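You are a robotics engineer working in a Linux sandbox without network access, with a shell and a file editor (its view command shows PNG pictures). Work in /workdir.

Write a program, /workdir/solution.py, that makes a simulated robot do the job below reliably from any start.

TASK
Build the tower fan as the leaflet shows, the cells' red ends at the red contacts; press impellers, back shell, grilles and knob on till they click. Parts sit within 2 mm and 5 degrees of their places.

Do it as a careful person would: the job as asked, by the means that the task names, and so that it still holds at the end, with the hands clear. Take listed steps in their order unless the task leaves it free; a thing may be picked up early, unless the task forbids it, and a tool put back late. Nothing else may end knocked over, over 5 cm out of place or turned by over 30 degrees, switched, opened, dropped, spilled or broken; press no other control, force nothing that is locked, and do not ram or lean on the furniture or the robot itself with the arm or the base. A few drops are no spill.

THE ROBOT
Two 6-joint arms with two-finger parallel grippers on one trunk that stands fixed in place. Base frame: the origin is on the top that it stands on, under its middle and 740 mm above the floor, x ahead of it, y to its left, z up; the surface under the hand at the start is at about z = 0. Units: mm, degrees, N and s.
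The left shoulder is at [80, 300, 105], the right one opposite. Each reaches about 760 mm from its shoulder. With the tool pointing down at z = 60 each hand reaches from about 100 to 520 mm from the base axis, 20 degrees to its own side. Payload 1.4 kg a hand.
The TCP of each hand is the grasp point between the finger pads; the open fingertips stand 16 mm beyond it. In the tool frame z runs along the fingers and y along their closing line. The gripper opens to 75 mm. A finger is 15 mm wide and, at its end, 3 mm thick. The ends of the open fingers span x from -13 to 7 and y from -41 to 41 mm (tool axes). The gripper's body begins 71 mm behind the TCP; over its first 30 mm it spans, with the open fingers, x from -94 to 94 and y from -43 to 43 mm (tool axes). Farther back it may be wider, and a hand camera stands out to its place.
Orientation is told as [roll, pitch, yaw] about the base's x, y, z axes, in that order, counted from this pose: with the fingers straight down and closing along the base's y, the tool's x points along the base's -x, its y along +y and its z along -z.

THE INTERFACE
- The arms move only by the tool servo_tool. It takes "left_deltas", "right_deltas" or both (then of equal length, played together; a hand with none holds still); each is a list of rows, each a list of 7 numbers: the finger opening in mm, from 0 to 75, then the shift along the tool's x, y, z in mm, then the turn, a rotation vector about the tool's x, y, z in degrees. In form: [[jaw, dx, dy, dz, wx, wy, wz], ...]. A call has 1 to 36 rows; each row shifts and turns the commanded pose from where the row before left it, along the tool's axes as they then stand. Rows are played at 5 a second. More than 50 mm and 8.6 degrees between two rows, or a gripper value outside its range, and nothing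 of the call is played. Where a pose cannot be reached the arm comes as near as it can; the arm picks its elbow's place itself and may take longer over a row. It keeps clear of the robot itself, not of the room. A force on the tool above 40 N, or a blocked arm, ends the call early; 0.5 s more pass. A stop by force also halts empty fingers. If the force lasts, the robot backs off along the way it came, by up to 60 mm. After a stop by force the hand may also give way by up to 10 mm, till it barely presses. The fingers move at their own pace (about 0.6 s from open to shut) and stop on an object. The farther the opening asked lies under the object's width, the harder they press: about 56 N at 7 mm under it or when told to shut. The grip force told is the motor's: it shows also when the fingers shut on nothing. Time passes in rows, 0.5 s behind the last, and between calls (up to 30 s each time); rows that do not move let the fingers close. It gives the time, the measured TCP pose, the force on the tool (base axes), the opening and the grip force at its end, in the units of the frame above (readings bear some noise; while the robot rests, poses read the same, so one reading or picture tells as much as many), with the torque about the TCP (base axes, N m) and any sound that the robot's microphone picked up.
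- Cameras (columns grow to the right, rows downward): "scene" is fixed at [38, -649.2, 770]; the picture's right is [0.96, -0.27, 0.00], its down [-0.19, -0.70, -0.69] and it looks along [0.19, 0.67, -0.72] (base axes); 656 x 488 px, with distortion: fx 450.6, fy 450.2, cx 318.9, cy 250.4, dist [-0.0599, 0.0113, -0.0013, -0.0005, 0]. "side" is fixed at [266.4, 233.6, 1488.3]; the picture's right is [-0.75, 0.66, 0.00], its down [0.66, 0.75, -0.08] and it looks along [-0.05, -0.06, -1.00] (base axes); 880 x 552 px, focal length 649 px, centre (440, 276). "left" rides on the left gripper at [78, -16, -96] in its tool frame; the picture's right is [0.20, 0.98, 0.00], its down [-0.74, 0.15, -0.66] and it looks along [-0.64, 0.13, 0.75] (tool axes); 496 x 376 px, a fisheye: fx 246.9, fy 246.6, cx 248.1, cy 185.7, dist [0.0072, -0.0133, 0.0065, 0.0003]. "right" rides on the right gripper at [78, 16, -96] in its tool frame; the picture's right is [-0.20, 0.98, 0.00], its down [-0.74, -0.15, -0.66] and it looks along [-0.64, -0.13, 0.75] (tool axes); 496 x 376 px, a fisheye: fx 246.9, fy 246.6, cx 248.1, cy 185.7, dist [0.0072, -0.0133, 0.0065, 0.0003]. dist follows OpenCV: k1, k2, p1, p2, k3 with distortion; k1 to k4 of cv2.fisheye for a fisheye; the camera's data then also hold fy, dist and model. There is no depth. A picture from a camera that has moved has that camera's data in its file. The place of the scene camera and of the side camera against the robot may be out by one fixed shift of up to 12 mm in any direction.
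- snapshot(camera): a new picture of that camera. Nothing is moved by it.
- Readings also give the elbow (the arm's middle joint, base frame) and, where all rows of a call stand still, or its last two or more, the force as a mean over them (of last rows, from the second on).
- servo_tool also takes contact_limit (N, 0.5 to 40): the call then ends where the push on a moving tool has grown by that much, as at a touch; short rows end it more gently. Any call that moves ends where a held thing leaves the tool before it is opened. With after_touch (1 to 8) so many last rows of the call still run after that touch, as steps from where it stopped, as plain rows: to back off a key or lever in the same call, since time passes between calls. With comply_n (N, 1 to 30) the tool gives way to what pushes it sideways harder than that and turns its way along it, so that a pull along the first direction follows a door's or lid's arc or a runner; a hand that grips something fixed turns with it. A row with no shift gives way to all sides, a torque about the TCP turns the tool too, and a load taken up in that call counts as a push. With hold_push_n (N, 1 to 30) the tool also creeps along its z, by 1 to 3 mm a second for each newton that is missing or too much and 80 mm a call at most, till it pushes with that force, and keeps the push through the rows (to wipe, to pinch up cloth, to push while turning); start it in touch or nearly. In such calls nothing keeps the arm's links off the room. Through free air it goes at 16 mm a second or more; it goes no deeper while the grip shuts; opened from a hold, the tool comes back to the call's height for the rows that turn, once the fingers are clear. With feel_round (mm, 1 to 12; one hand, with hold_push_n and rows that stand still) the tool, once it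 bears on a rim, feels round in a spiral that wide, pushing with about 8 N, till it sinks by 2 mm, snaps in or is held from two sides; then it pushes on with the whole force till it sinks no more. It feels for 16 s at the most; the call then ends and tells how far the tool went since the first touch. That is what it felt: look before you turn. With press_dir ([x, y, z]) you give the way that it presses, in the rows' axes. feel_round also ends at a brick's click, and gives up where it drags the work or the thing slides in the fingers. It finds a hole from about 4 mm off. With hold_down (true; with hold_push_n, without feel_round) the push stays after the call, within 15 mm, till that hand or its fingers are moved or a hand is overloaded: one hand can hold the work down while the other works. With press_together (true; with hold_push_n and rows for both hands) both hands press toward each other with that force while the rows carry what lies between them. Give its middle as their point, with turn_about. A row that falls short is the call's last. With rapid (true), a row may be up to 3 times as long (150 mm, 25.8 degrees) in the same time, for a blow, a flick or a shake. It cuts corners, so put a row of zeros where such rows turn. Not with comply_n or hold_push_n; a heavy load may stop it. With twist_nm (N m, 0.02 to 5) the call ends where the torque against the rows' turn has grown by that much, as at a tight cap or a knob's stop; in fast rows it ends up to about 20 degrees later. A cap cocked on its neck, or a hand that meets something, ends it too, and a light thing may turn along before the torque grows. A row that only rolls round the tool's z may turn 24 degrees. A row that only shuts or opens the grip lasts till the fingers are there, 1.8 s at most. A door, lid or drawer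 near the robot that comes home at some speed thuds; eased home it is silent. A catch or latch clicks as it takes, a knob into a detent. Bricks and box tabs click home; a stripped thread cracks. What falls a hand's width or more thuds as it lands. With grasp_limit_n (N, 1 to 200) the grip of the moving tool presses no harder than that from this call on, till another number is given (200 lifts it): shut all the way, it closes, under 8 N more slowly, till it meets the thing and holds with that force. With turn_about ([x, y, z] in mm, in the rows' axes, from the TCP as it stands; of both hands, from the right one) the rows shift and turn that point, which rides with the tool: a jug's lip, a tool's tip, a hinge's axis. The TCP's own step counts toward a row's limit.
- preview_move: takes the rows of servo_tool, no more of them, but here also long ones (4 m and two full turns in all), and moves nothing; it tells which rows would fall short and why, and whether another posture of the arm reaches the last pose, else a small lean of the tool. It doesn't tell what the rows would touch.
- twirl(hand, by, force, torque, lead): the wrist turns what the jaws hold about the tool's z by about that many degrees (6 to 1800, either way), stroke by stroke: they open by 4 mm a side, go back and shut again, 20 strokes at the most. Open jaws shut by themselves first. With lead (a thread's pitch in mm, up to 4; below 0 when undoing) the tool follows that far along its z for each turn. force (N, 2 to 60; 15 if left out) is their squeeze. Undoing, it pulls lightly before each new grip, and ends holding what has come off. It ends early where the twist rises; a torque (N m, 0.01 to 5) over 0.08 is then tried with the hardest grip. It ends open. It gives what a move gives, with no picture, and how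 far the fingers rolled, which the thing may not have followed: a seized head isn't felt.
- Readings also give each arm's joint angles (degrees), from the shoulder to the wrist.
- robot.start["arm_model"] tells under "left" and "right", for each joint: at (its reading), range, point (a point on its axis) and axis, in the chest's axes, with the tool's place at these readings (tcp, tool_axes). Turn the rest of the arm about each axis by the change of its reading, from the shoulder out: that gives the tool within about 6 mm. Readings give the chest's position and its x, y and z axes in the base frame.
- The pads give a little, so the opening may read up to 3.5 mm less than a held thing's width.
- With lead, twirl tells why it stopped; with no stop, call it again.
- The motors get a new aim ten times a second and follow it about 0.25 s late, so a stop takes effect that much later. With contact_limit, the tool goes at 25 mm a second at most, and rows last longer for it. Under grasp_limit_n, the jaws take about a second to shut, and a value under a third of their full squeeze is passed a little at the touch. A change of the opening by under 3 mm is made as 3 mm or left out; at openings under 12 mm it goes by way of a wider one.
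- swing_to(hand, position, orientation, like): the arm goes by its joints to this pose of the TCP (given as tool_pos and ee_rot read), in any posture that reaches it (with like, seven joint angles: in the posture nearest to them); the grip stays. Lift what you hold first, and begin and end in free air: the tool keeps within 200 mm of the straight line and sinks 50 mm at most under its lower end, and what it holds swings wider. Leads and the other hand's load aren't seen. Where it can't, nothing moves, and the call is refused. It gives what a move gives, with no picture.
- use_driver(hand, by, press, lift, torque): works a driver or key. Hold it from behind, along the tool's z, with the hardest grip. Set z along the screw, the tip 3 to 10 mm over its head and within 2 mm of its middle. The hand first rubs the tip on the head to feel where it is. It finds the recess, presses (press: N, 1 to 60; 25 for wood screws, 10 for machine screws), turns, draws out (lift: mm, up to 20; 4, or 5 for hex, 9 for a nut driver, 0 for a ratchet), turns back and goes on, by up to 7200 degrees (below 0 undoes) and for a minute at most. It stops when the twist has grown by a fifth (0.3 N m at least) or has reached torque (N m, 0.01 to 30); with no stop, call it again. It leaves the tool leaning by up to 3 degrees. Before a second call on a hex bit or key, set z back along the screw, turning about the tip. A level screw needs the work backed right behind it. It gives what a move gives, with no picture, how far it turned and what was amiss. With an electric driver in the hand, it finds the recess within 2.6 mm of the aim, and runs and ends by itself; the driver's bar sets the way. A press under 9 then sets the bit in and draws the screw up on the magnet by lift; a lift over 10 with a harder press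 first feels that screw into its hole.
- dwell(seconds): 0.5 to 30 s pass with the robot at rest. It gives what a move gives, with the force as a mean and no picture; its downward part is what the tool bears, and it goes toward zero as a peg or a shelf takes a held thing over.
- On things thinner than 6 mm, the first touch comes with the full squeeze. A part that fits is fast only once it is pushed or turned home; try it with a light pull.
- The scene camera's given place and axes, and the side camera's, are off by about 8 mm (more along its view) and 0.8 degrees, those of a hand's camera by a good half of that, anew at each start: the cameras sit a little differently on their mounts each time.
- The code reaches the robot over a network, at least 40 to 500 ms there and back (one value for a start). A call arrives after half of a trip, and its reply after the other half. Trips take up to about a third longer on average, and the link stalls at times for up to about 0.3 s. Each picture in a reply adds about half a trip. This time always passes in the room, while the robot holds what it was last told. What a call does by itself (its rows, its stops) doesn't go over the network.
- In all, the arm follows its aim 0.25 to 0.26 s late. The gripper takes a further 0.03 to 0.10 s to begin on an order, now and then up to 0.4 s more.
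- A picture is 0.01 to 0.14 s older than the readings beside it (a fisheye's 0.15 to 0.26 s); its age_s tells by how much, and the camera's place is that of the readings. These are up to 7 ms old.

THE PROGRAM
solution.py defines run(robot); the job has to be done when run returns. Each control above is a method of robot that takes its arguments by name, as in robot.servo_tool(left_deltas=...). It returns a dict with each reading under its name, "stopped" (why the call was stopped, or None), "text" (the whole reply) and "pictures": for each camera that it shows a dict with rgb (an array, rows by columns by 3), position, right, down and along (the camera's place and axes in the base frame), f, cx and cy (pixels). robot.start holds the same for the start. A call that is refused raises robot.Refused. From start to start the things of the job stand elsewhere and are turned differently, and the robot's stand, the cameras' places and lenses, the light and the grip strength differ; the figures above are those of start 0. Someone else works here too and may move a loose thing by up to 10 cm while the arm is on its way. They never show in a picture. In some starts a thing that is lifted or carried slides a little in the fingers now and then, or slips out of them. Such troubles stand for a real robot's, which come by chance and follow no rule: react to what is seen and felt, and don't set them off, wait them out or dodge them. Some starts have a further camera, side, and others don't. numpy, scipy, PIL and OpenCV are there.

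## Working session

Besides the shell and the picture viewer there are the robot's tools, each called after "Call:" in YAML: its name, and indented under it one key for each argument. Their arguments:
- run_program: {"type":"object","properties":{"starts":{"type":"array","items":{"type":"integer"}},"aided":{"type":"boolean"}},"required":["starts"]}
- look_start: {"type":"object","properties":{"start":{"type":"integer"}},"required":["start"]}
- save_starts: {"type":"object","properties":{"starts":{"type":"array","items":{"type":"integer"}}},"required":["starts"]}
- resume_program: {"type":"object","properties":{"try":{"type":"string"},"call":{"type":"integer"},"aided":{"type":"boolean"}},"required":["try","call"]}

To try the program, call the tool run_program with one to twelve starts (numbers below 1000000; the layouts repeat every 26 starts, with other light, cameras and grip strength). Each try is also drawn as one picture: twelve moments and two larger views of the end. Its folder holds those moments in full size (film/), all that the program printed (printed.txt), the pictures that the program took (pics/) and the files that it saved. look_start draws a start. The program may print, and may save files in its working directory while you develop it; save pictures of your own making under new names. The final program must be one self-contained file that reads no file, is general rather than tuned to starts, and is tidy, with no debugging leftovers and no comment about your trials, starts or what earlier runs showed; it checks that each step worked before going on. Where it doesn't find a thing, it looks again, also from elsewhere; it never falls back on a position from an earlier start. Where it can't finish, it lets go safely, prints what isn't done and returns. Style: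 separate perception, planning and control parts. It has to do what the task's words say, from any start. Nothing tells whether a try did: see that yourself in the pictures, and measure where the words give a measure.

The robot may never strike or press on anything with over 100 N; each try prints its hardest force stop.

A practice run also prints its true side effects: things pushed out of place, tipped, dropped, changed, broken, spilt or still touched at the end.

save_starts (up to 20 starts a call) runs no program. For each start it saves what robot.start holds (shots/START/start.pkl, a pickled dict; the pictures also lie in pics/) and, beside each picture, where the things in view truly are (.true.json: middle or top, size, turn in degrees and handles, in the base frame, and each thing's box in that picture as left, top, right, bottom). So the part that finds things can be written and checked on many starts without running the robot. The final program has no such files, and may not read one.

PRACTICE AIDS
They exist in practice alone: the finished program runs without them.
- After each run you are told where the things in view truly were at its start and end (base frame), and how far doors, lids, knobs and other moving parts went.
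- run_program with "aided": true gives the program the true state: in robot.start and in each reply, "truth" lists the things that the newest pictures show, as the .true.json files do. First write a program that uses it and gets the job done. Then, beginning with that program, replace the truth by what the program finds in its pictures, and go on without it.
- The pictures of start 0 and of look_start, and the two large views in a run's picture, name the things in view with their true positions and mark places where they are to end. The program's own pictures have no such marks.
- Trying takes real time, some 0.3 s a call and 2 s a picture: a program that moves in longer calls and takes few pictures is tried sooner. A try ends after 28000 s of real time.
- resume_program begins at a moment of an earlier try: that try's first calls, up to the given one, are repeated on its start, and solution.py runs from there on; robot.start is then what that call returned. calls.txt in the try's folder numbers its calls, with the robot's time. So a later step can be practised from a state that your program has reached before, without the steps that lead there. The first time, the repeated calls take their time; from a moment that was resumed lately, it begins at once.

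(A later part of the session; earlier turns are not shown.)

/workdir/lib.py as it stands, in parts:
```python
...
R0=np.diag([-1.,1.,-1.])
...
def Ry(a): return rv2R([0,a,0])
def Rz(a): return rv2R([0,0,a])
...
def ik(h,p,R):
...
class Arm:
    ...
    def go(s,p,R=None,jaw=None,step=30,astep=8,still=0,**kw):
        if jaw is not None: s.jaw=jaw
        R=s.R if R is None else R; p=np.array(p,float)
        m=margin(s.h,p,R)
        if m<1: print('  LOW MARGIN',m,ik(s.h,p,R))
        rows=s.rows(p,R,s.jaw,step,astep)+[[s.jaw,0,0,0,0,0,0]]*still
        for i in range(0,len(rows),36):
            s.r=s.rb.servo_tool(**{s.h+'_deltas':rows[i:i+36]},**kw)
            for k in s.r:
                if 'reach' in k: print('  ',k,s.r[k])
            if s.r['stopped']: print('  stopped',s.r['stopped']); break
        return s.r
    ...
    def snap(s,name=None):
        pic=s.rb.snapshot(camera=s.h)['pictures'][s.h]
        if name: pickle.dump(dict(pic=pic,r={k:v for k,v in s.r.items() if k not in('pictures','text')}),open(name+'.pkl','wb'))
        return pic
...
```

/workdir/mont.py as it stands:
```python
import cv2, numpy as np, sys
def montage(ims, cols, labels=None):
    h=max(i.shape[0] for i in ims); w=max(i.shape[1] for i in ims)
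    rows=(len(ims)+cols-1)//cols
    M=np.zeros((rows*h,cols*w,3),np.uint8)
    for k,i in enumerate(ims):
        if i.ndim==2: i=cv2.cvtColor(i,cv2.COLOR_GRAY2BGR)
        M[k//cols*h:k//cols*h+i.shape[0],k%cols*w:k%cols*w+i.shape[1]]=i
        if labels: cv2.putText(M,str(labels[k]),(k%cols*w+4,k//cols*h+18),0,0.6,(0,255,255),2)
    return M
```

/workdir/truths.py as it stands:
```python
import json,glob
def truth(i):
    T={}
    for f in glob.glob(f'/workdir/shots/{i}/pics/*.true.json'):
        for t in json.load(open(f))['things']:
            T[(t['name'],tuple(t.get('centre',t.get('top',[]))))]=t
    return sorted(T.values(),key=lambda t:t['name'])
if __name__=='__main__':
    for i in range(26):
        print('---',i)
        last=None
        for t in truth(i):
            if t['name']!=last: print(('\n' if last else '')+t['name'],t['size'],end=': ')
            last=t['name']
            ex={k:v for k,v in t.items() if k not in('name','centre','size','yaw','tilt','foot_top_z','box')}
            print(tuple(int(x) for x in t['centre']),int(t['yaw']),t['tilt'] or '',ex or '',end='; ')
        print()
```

View /workdir/v/a.png

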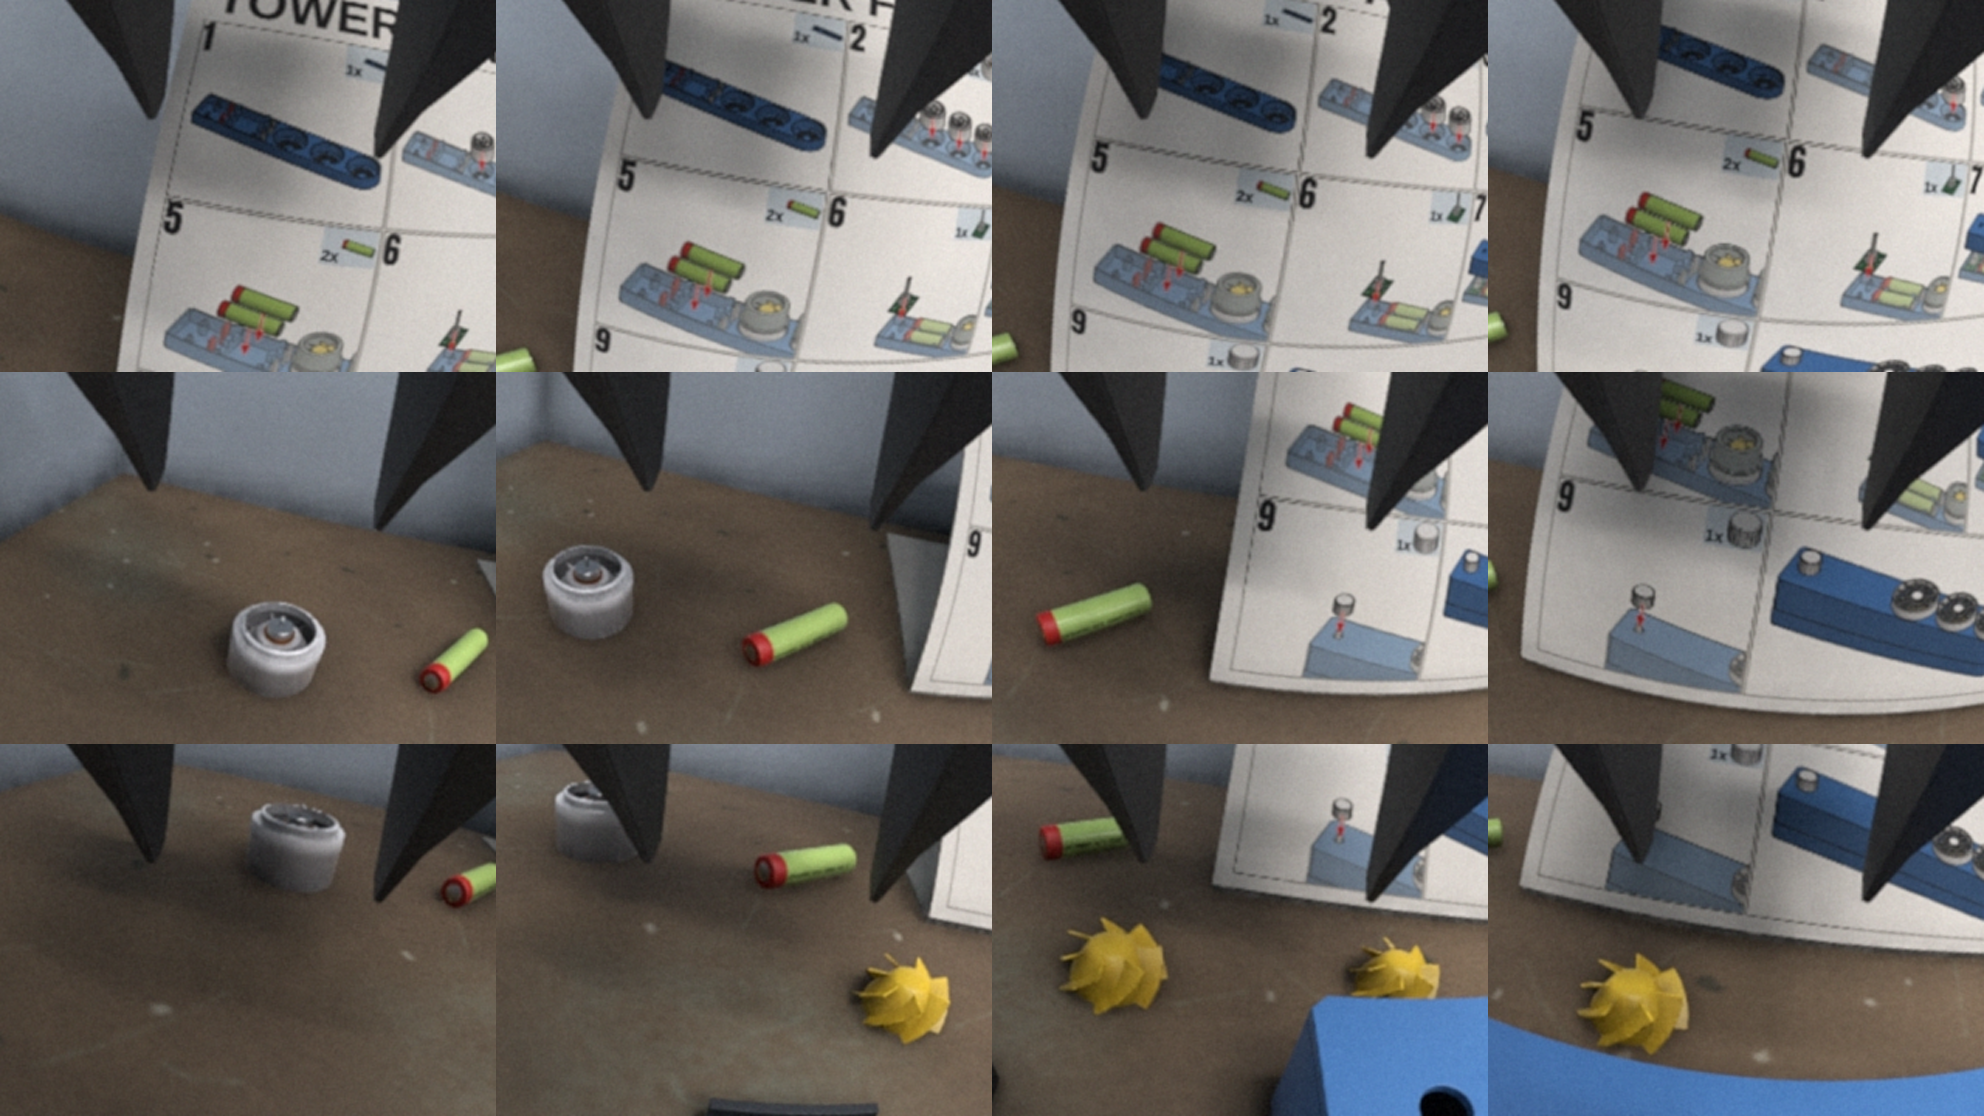

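View /workdir/v/b.png

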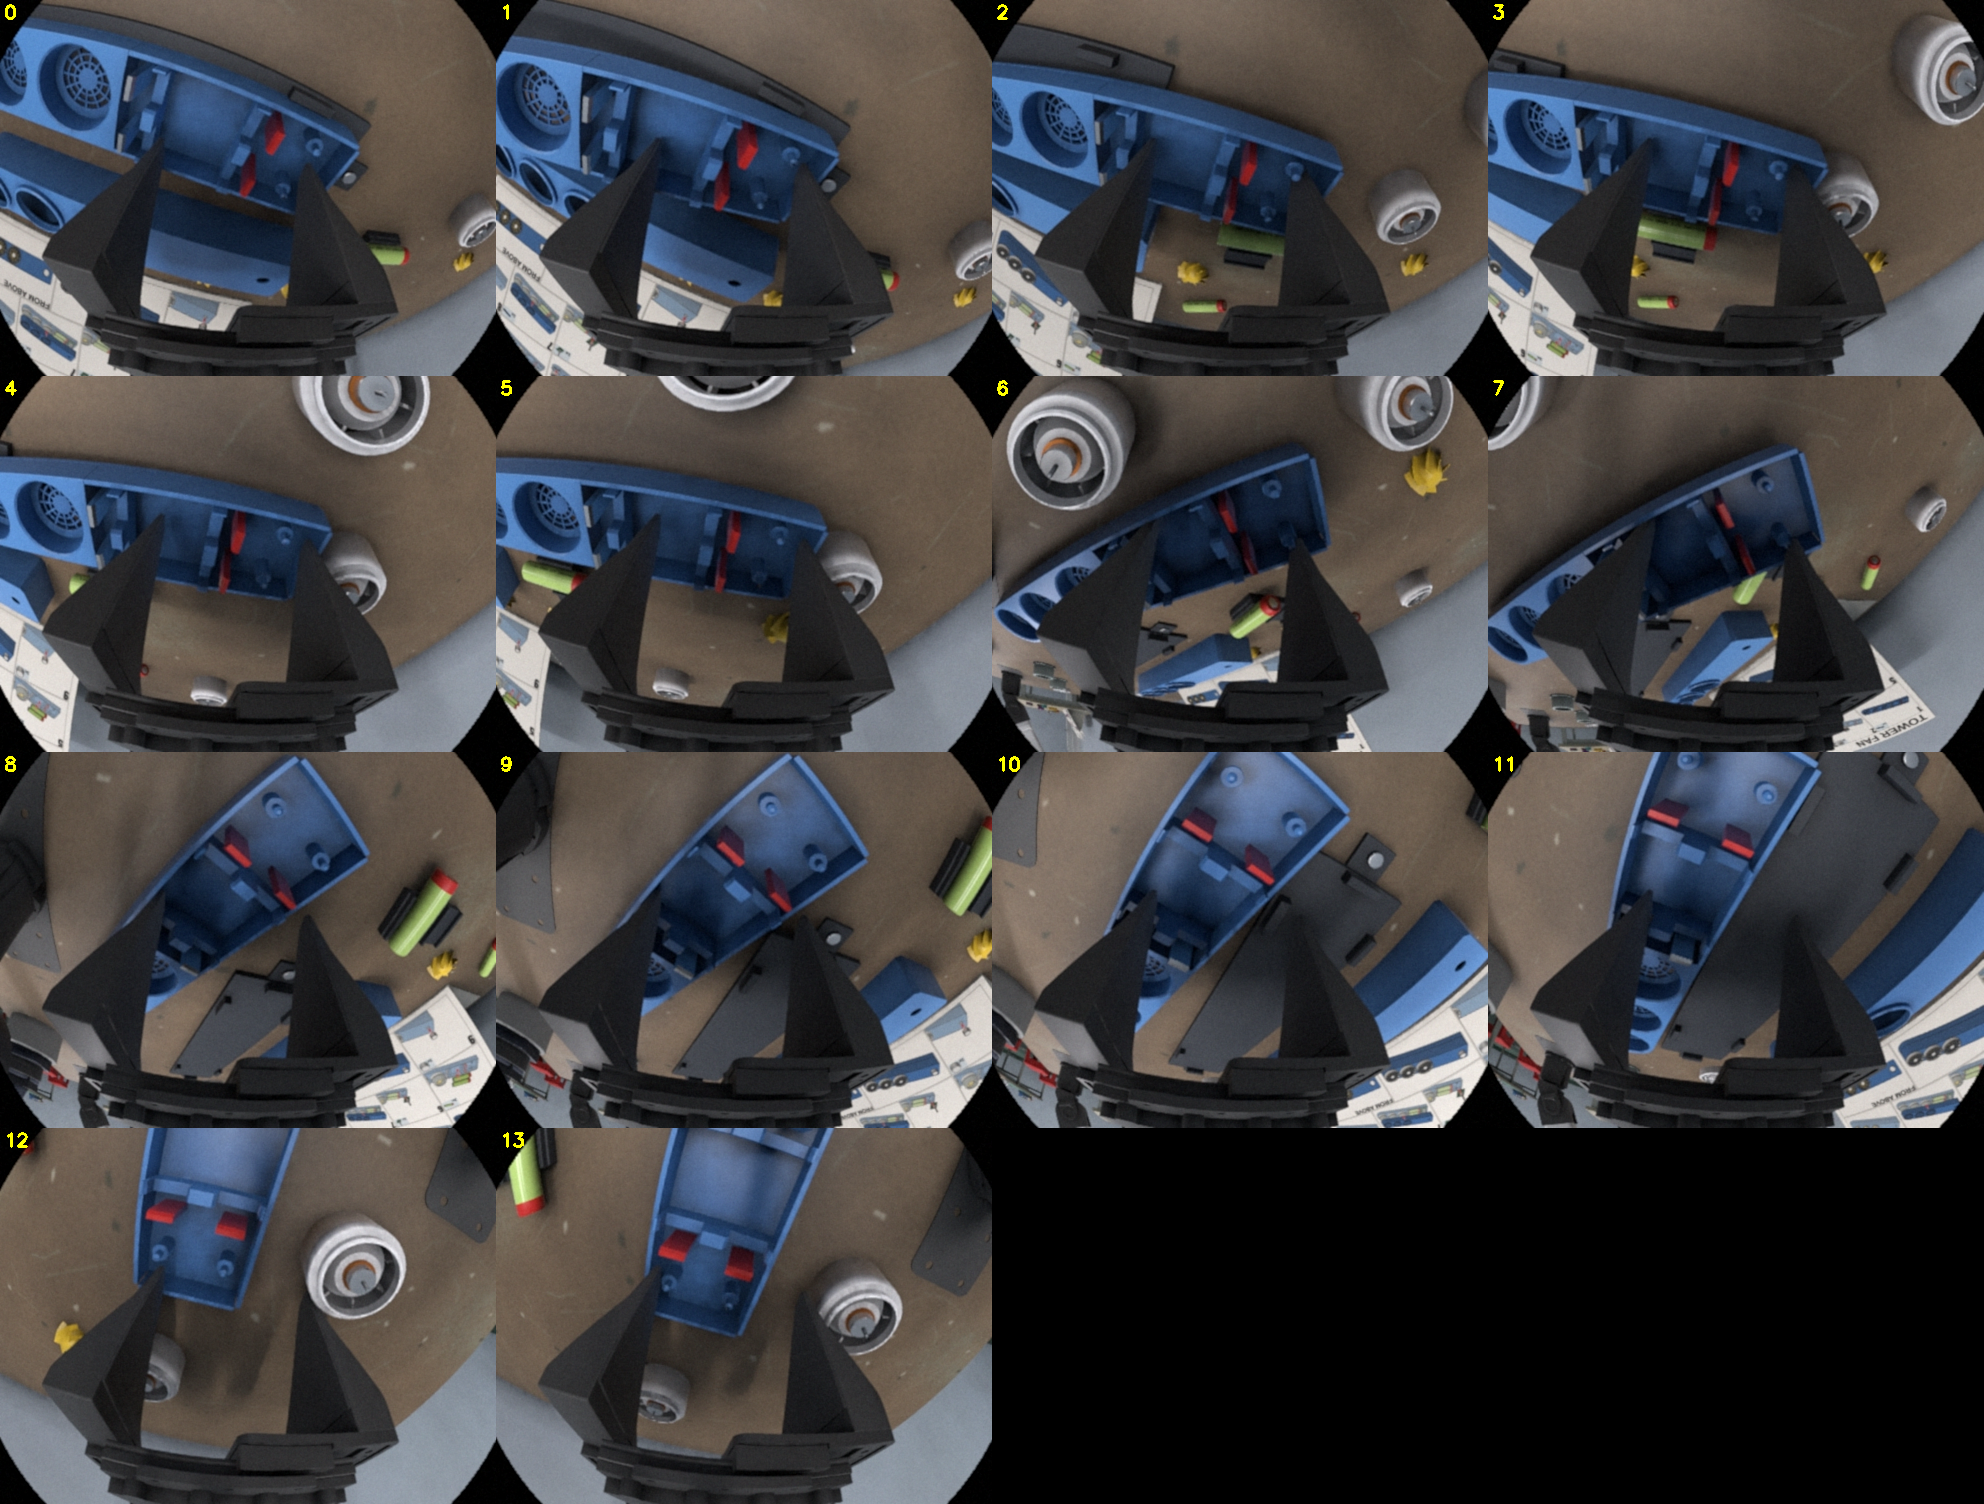

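```bash
cd /workdir; python3 - <<'E'
import re
s=open('lib.py').read()
s=s.replace("        if m<1: print('  LOW MARGIN',m,ik(s.h,p,R))\n","        if m<1: print('  LOW MARGIN skip',p,m,ik(s.h,p,R)); return None\n")
open('lib.py','w').write(s)
E
cat > solution.py <<'E'
import os,sys,time
sys.path.insert(0,'/workdir')
from lib import *
def run(robot):
    L=Arm(robot,'left'); Rr=Arm(robot,'right')
    n=0
    L.go([350,280,120],R0)
    for y in (290,240,180,120,60,0):
        L.go([320,y,85],R0,still=3); L.snap(f'shell{n}'); n+=1
    for y in (-30,30,90,150,210,270):
        L.go([285,y,75],Rz(-90)@R0,still=3); L.snap(f'shell{n}'); n+=1
    L.go([285,250,90],Rz(0)@R0)
    for y in (300,250,200):
        L.go([285,y,70],Rz(80)@R0,still=3); L.snap(f'shell{n}'); n+=1
    L.go([300,300,120],R0)
    n=0
    # motor, impeller, cell
    for p,yaw,tl in [([300,446,90],0,0),([252,446,70],0,0),([252,446,65],60,0),([225,446,65],0,40),([340,566,60],30,0),([314,566,40],30,0),([290,550,35],30,40),([340,369,60],0,0),([340,369,60],70,0)]:
        L.go(p,Rz(yaw)@Ry(-tl)@R0,still=3); L.snap(f'L{n}'); n+=1
    L.go([250,450,130],R0)
    n=0
    for p,yaw,tl in [([375,-344,75],0,0),([345,-344,55],0,0),([325,-344,55],0,35),([420,-222,55],10,0),([390,-222,40],10,0),([380,-222,45],10,35),([470,-158,85],20,8),([470,-158,85],-40,8),([470,-158,85],90,0),([440,-168,75],20,35),([370,-118,70],20,0),([341,-118,40],20,0),([320,-130,45],20,35),([380,0,85],70,0),([380,60,85],70,0)]:
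        Rr.go(p,Rz(yaw)@Ry(-tl)@R0,still=3); Rr.snap(f'R{n}'); n+=1
    b=np.array([519,0,3.]); up=np.array([146,0,259.]); up/=np.linalg.norm(up); nrm=np.array([-up[2],0,up[0]])
    n=0
    Rr.go([420,-50,150],Rz(20)@Ry(-35)@R0)
    for s,ys in [(100,(-40,60)),(200,(60,-40)),(265,(-40,30))]:
        for y in ys:
            p=b+up*s+[0,y,0]+nrm*42
            Rr.go(p,Rz(25)@Ry(-55)@R0,still=2); Rr.snap(f'leaf{n}'); n+=1
E
```

```text
(no output)
```

Call:
run_program:
  starts: [0]

```text
start 0: the program ran to its end; ended at 110 s after 90 calls; force stops 0; side effects: none; picture: runs/006_start0/film.png
truly, at the start (base frame, mm): tower fan motor middle [151.0, 450.0, 20.0], turned 158.0 degrees; air duct middle [159.0, -46.0, 13.0], turned 29.0 degrees; tower fan motor middle [513.0, 507.0, 20.0], turned 20.0 degrees; air duct middle [201.0, -200.0, 13.0], turned 16.0 degrees; tower fan motor middle [252.0, 446.0, 20.0], turned 152.0 degrees; air duct middle [345.0, -344.0, 13.0], turned 18.0 degrees; red-tipped cell middle [332.0, 369.0, 17.0], turned -78.0 degrees; red-tipped cell middle [538.0, 389.0, 9.0], turned -43.0 degrees; control board middle [468.0, -158.0, 26.0], turned 75.0 degrees; impeller middle [457.0, 245.0, 7.0], turned -2.0 degrees; impeller middle [443.0, 346.0, 7.0], turned -135.0 degrees; impeller middle [314.0, 566.0, 7.0], turned 86.0 degrees; tower fan back shell middle [383.0, 138.0, 21.0], turned -89.0 degrees; speed knob middle [396.0, -222.0, 8.0], turned -150.0 degrees; inlet grille middle [341.0, -118.0, 6.0], turned 146.0 degrees; inlet grille middle [227.0, -379.0, 6.0], turned 1.0 degrees
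truly, at the end (base frame, mm): tower fan motor middle [151.0, 450.0, 20.0], turned 158.0 degrees; air duct middle [159.0, -46.0, 13.0], turned 29.0 degrees; tower fan motor middle [513.0, 507.0, 20.0], turned 20.0 degrees; air duct middle [201.0, -200.0, 13.0], turned 16.0 degrees; tower fan motor middle [252.0, 446.0, 20.0], turned 152.0 degrees; air duct middle [345.0, -344.0, 13.0], turned 18.0 degrees; red-tipped cell middle [332.0, 369.0, 17.0], turned -78.0 degrees; red-tipped cell middle [538.0, 389.0, 9.0], turned -43.0 degrees; control board middle [468.0, -158.0, 26.0], turned 75.0 degrees; impeller middle [457.0, 245.0, 7.0], turned -2.0 degrees; impeller middle [443.0, 346.0, 7.0], turned -135.0 degrees; impeller middle [314.0, 566.0, 7.0], turned 86.0 degrees; tower fan back shell middle [383.0, 138.0, 21.0], turned -89.0 degrees; speed knob middle [396.0, -222.0, 8.0], turned -150.0 degrees; inlet grille middle [341.0, -118.0, 6.0], turned 146.0 degrees; inlet grille middle [227.0, -379.0, 6.0], turned 1.0 degrees
  LOW MARGIN skip [380.   0.  85.] -3.9775669638251543 [ 45.55822031  54.91282751  33.10960553  91.97756696  90.
 -24.44177969]
  LOW MARGIN skip [380.  60.  85.] -99 None
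  LOW MARGIN skip [580.62460033  60.         197.84970781] -99 None
  LOW MARGIN skip [612.54346602 -40.         254.47290105] -99 None
  LOW MARGIN skip [612.54346602  30.         254.47290105] -99 None
```

```bash
cd /workdir; python3 -c "
from mont import *
import pickle
ld=lambda n:pickle.load(open(f'runs/006_start0/{n}.pkl','rb'))['pic']['rgb'][:,:,::-1]
P=[ld(f'shell{i}')[:300] for i in range(15)]
cv2.imwrite('v/b.png',montage(P,4,list(range(15))))
P=[cv2.resize(ld(n)[20:260,110:390],None,fx=1.4,fy=1.4,interpolation=cv2.INTER_CUBIC) for n in [f'L{i}' for i in range(9)]+[f'R{i}' for i in range(15)]]
cv2.imwrite('v/a.png',montage(P,5,list(range(9))+list(range(15))))
P=[ld(f'leaf{i}')[::-1,::-1][60:] for i in range(6)]
cv2.imwrite('v/c.png',montage(P,3))
"
```

```text
(no output)
```

View /workdir/v/a.png

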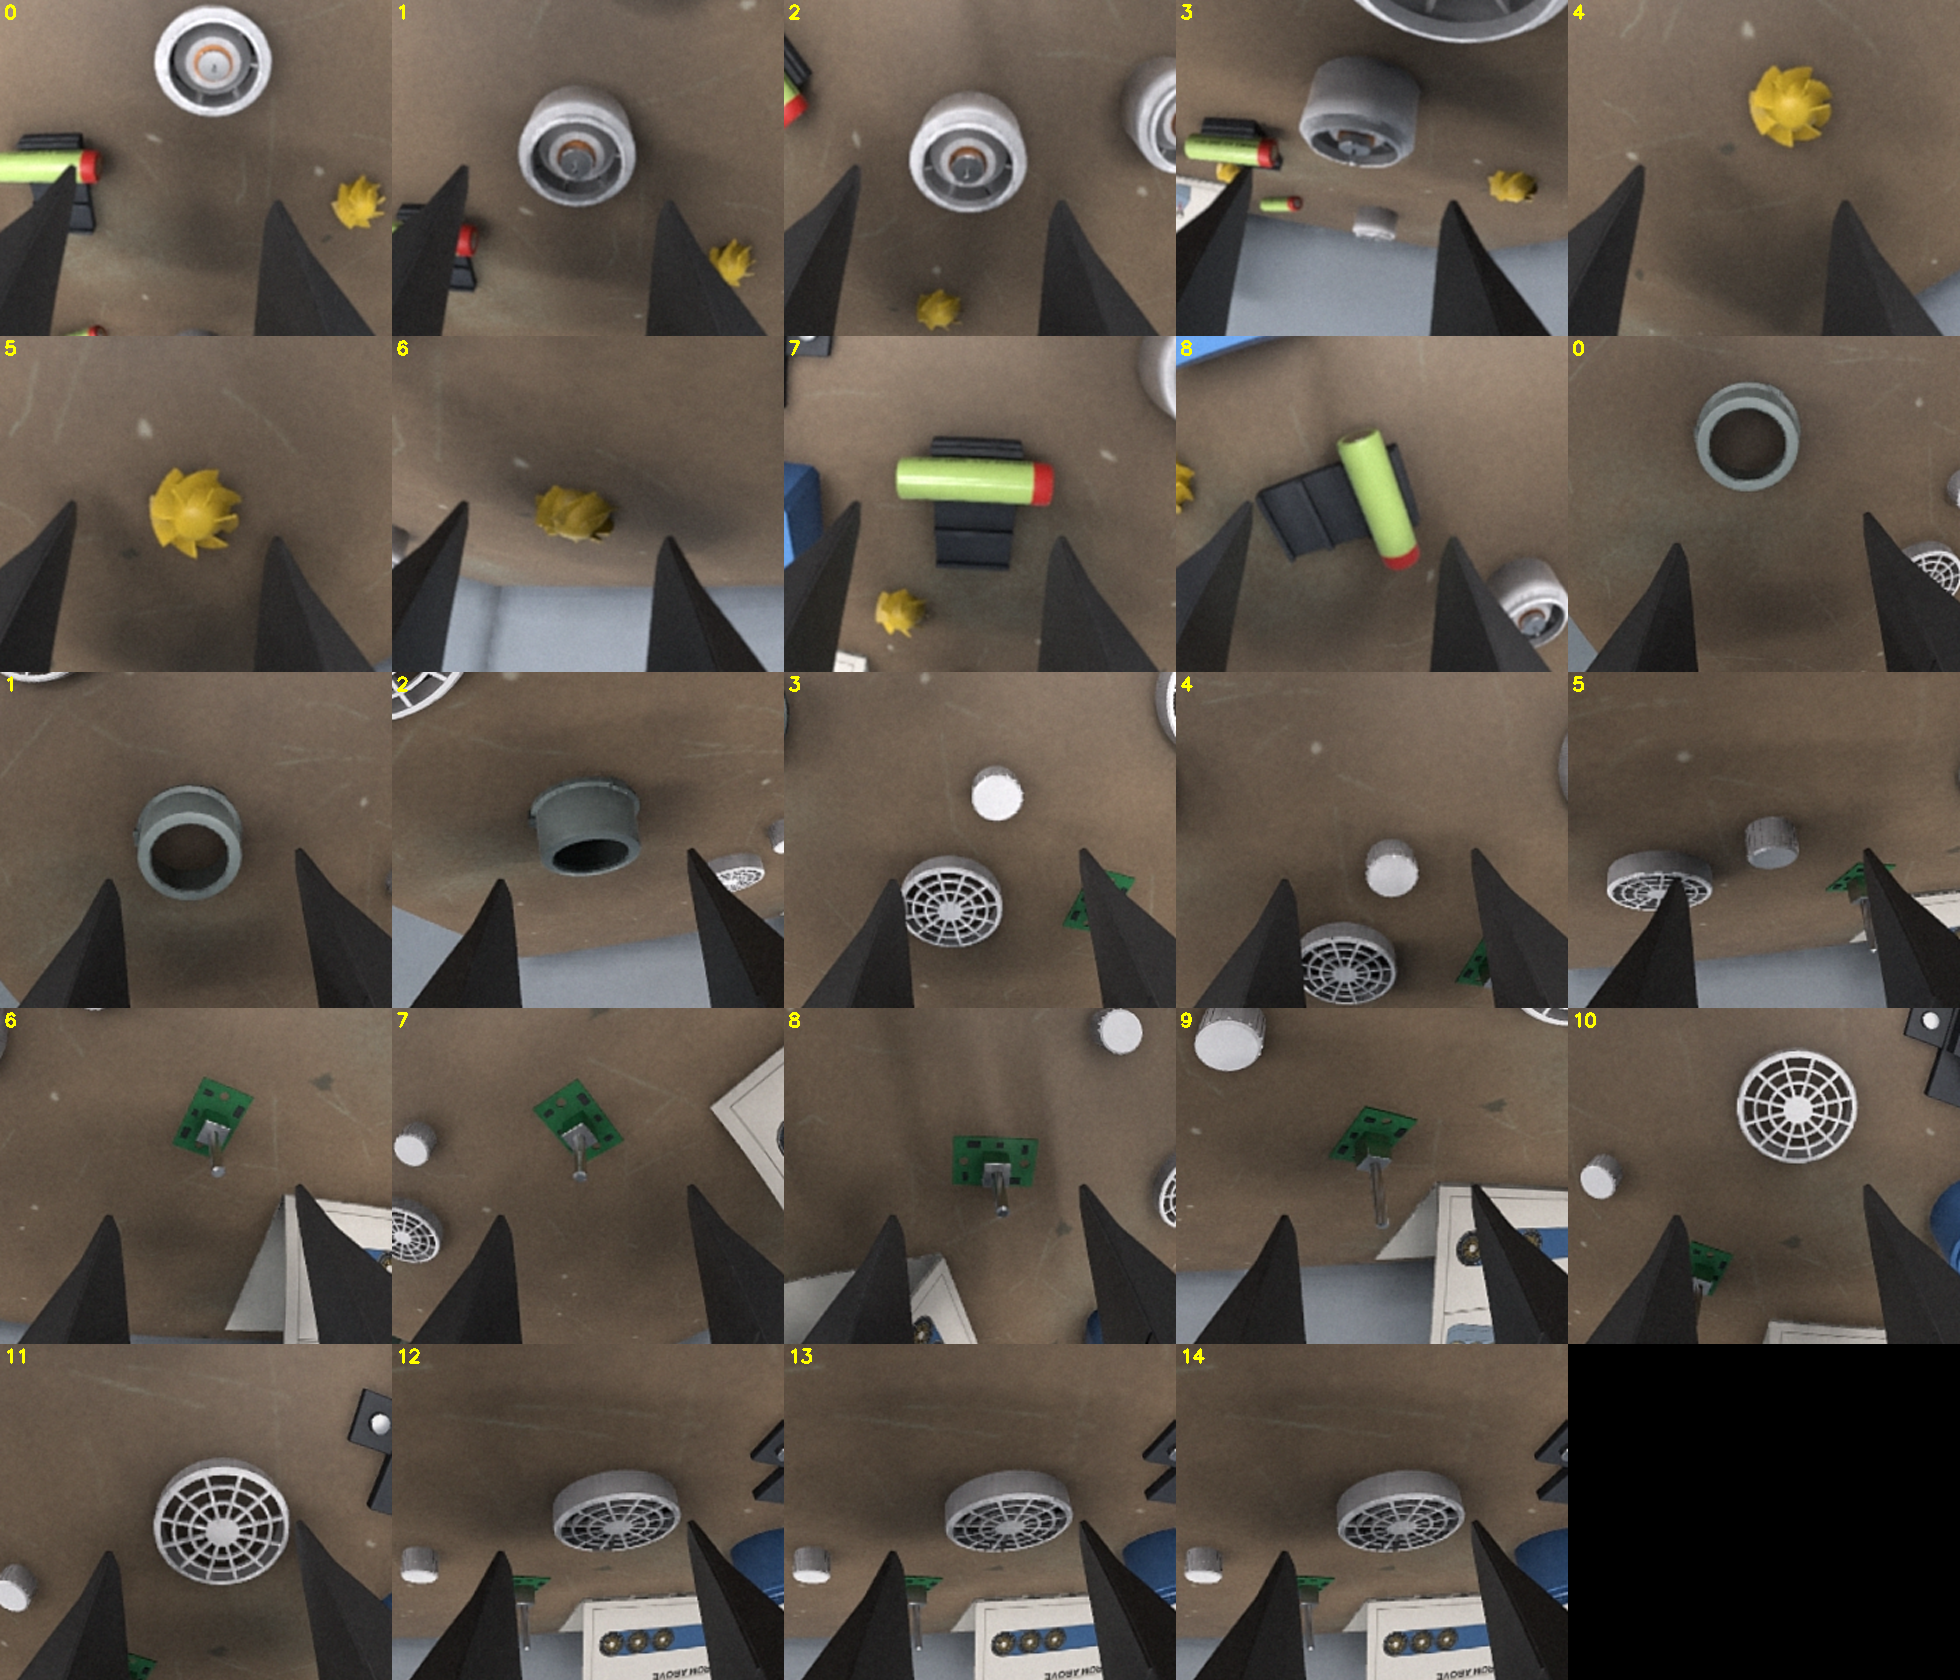

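View /workdir/v/b.png

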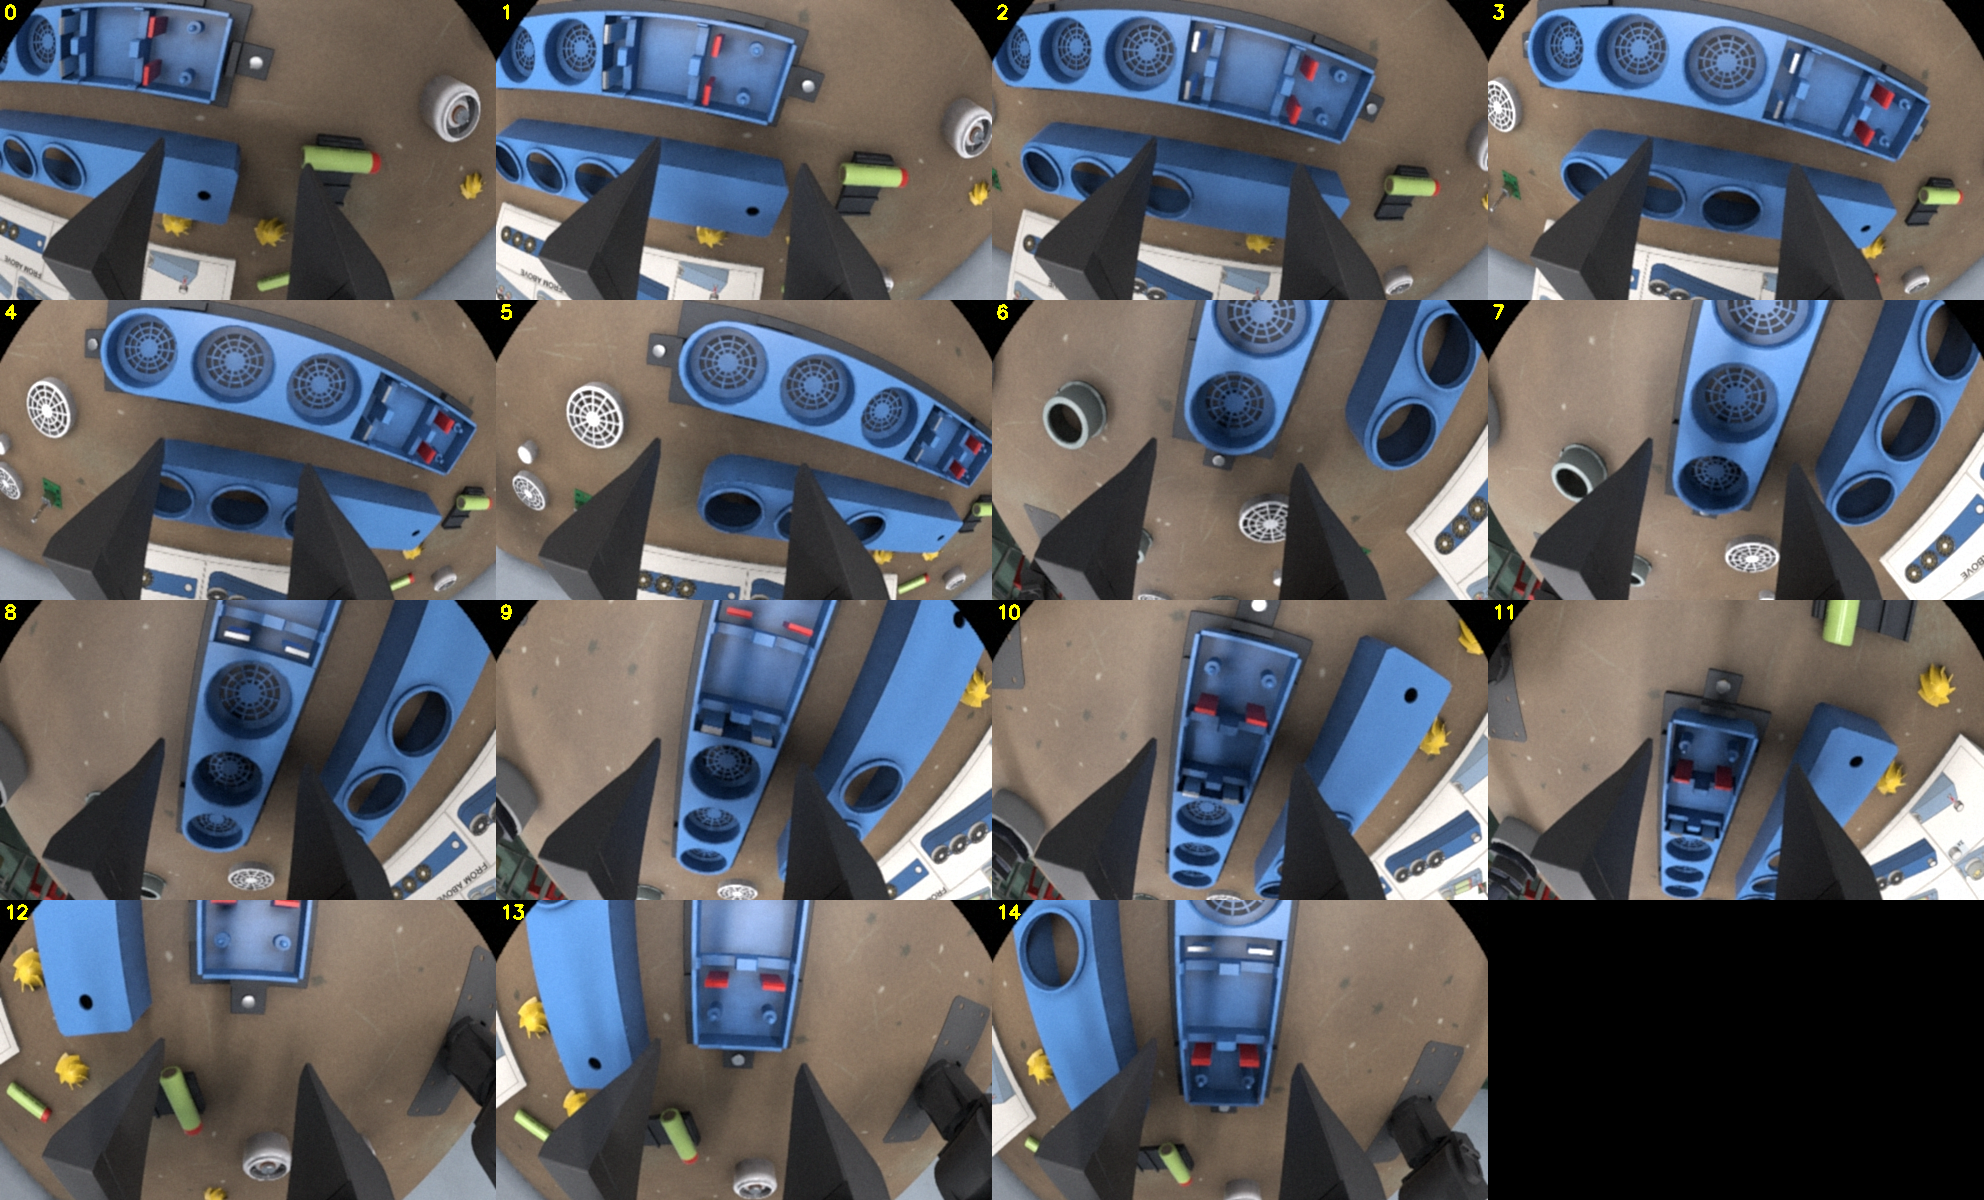

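View /workdir/v/c.png

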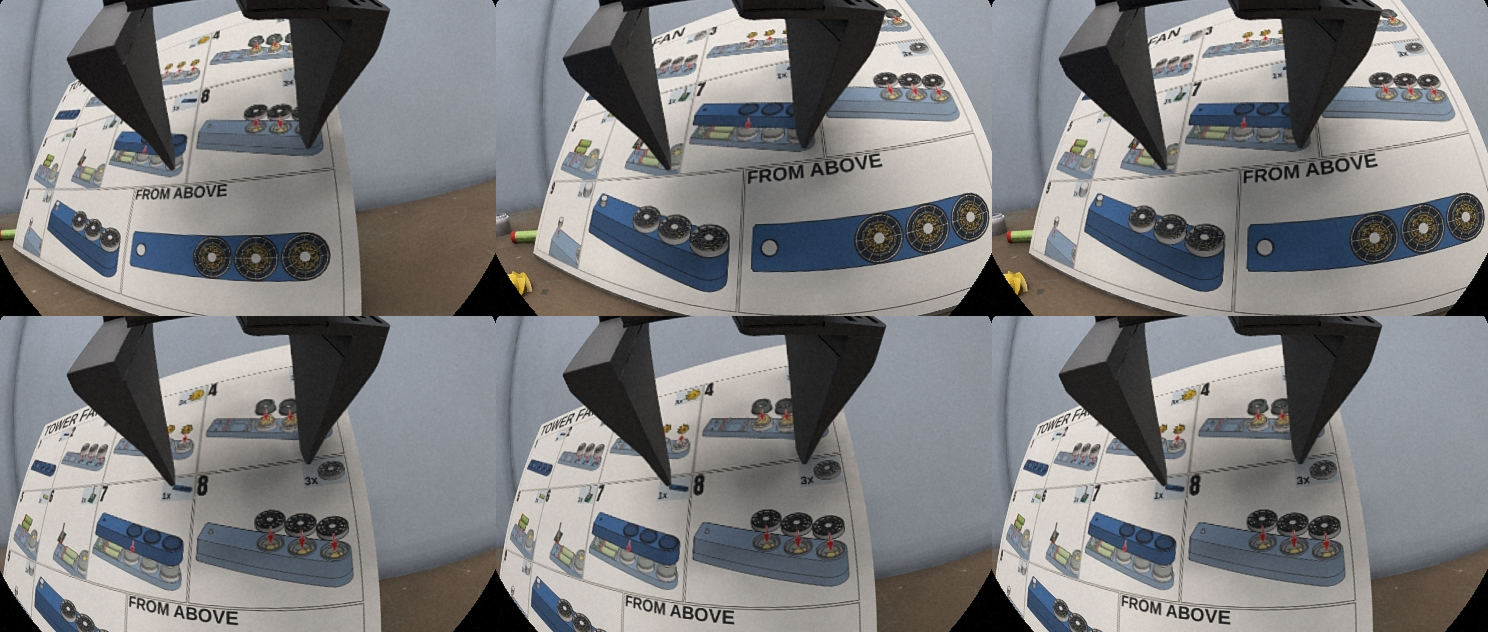

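```bash
cd /workdir
python3 -c "
from mont import *
import pickle
ld=lambda n:pickle.load(open(f'runs/006_start0/{n}.pkl','rb'))['pic']['rgb'][:,:,::-1]
def cr(n,x,y,s=55,g=1.0):
    im=ld(n)[max(0,y-s):y+s,x-s:x+s].astype(float); im=255*(im/255)**g
    return cv2.resize(im.astype(np.uint8),(480,480),interpolation=cv2.INTER_CUBIC)
P=[cr('L0',262,62),cr('L1',243,124),cr('L3',241,100),cr('L5',250,146,45),cr('R1',245,142,g=.7),cr('R2',248,131,g=.6),cr('R8',260,140,45,g=.6),cr('R9',252,133,g=.6),cr('shell1',245,70,60,.7),cr('shell10',238,85,60,.7),cr('shell2',220,60,60,.7),cr('shell9',245,125,60,.6)]
cv2.imwrite('v/a.png',montage(P,4))
"
```

```text
(no output)
```

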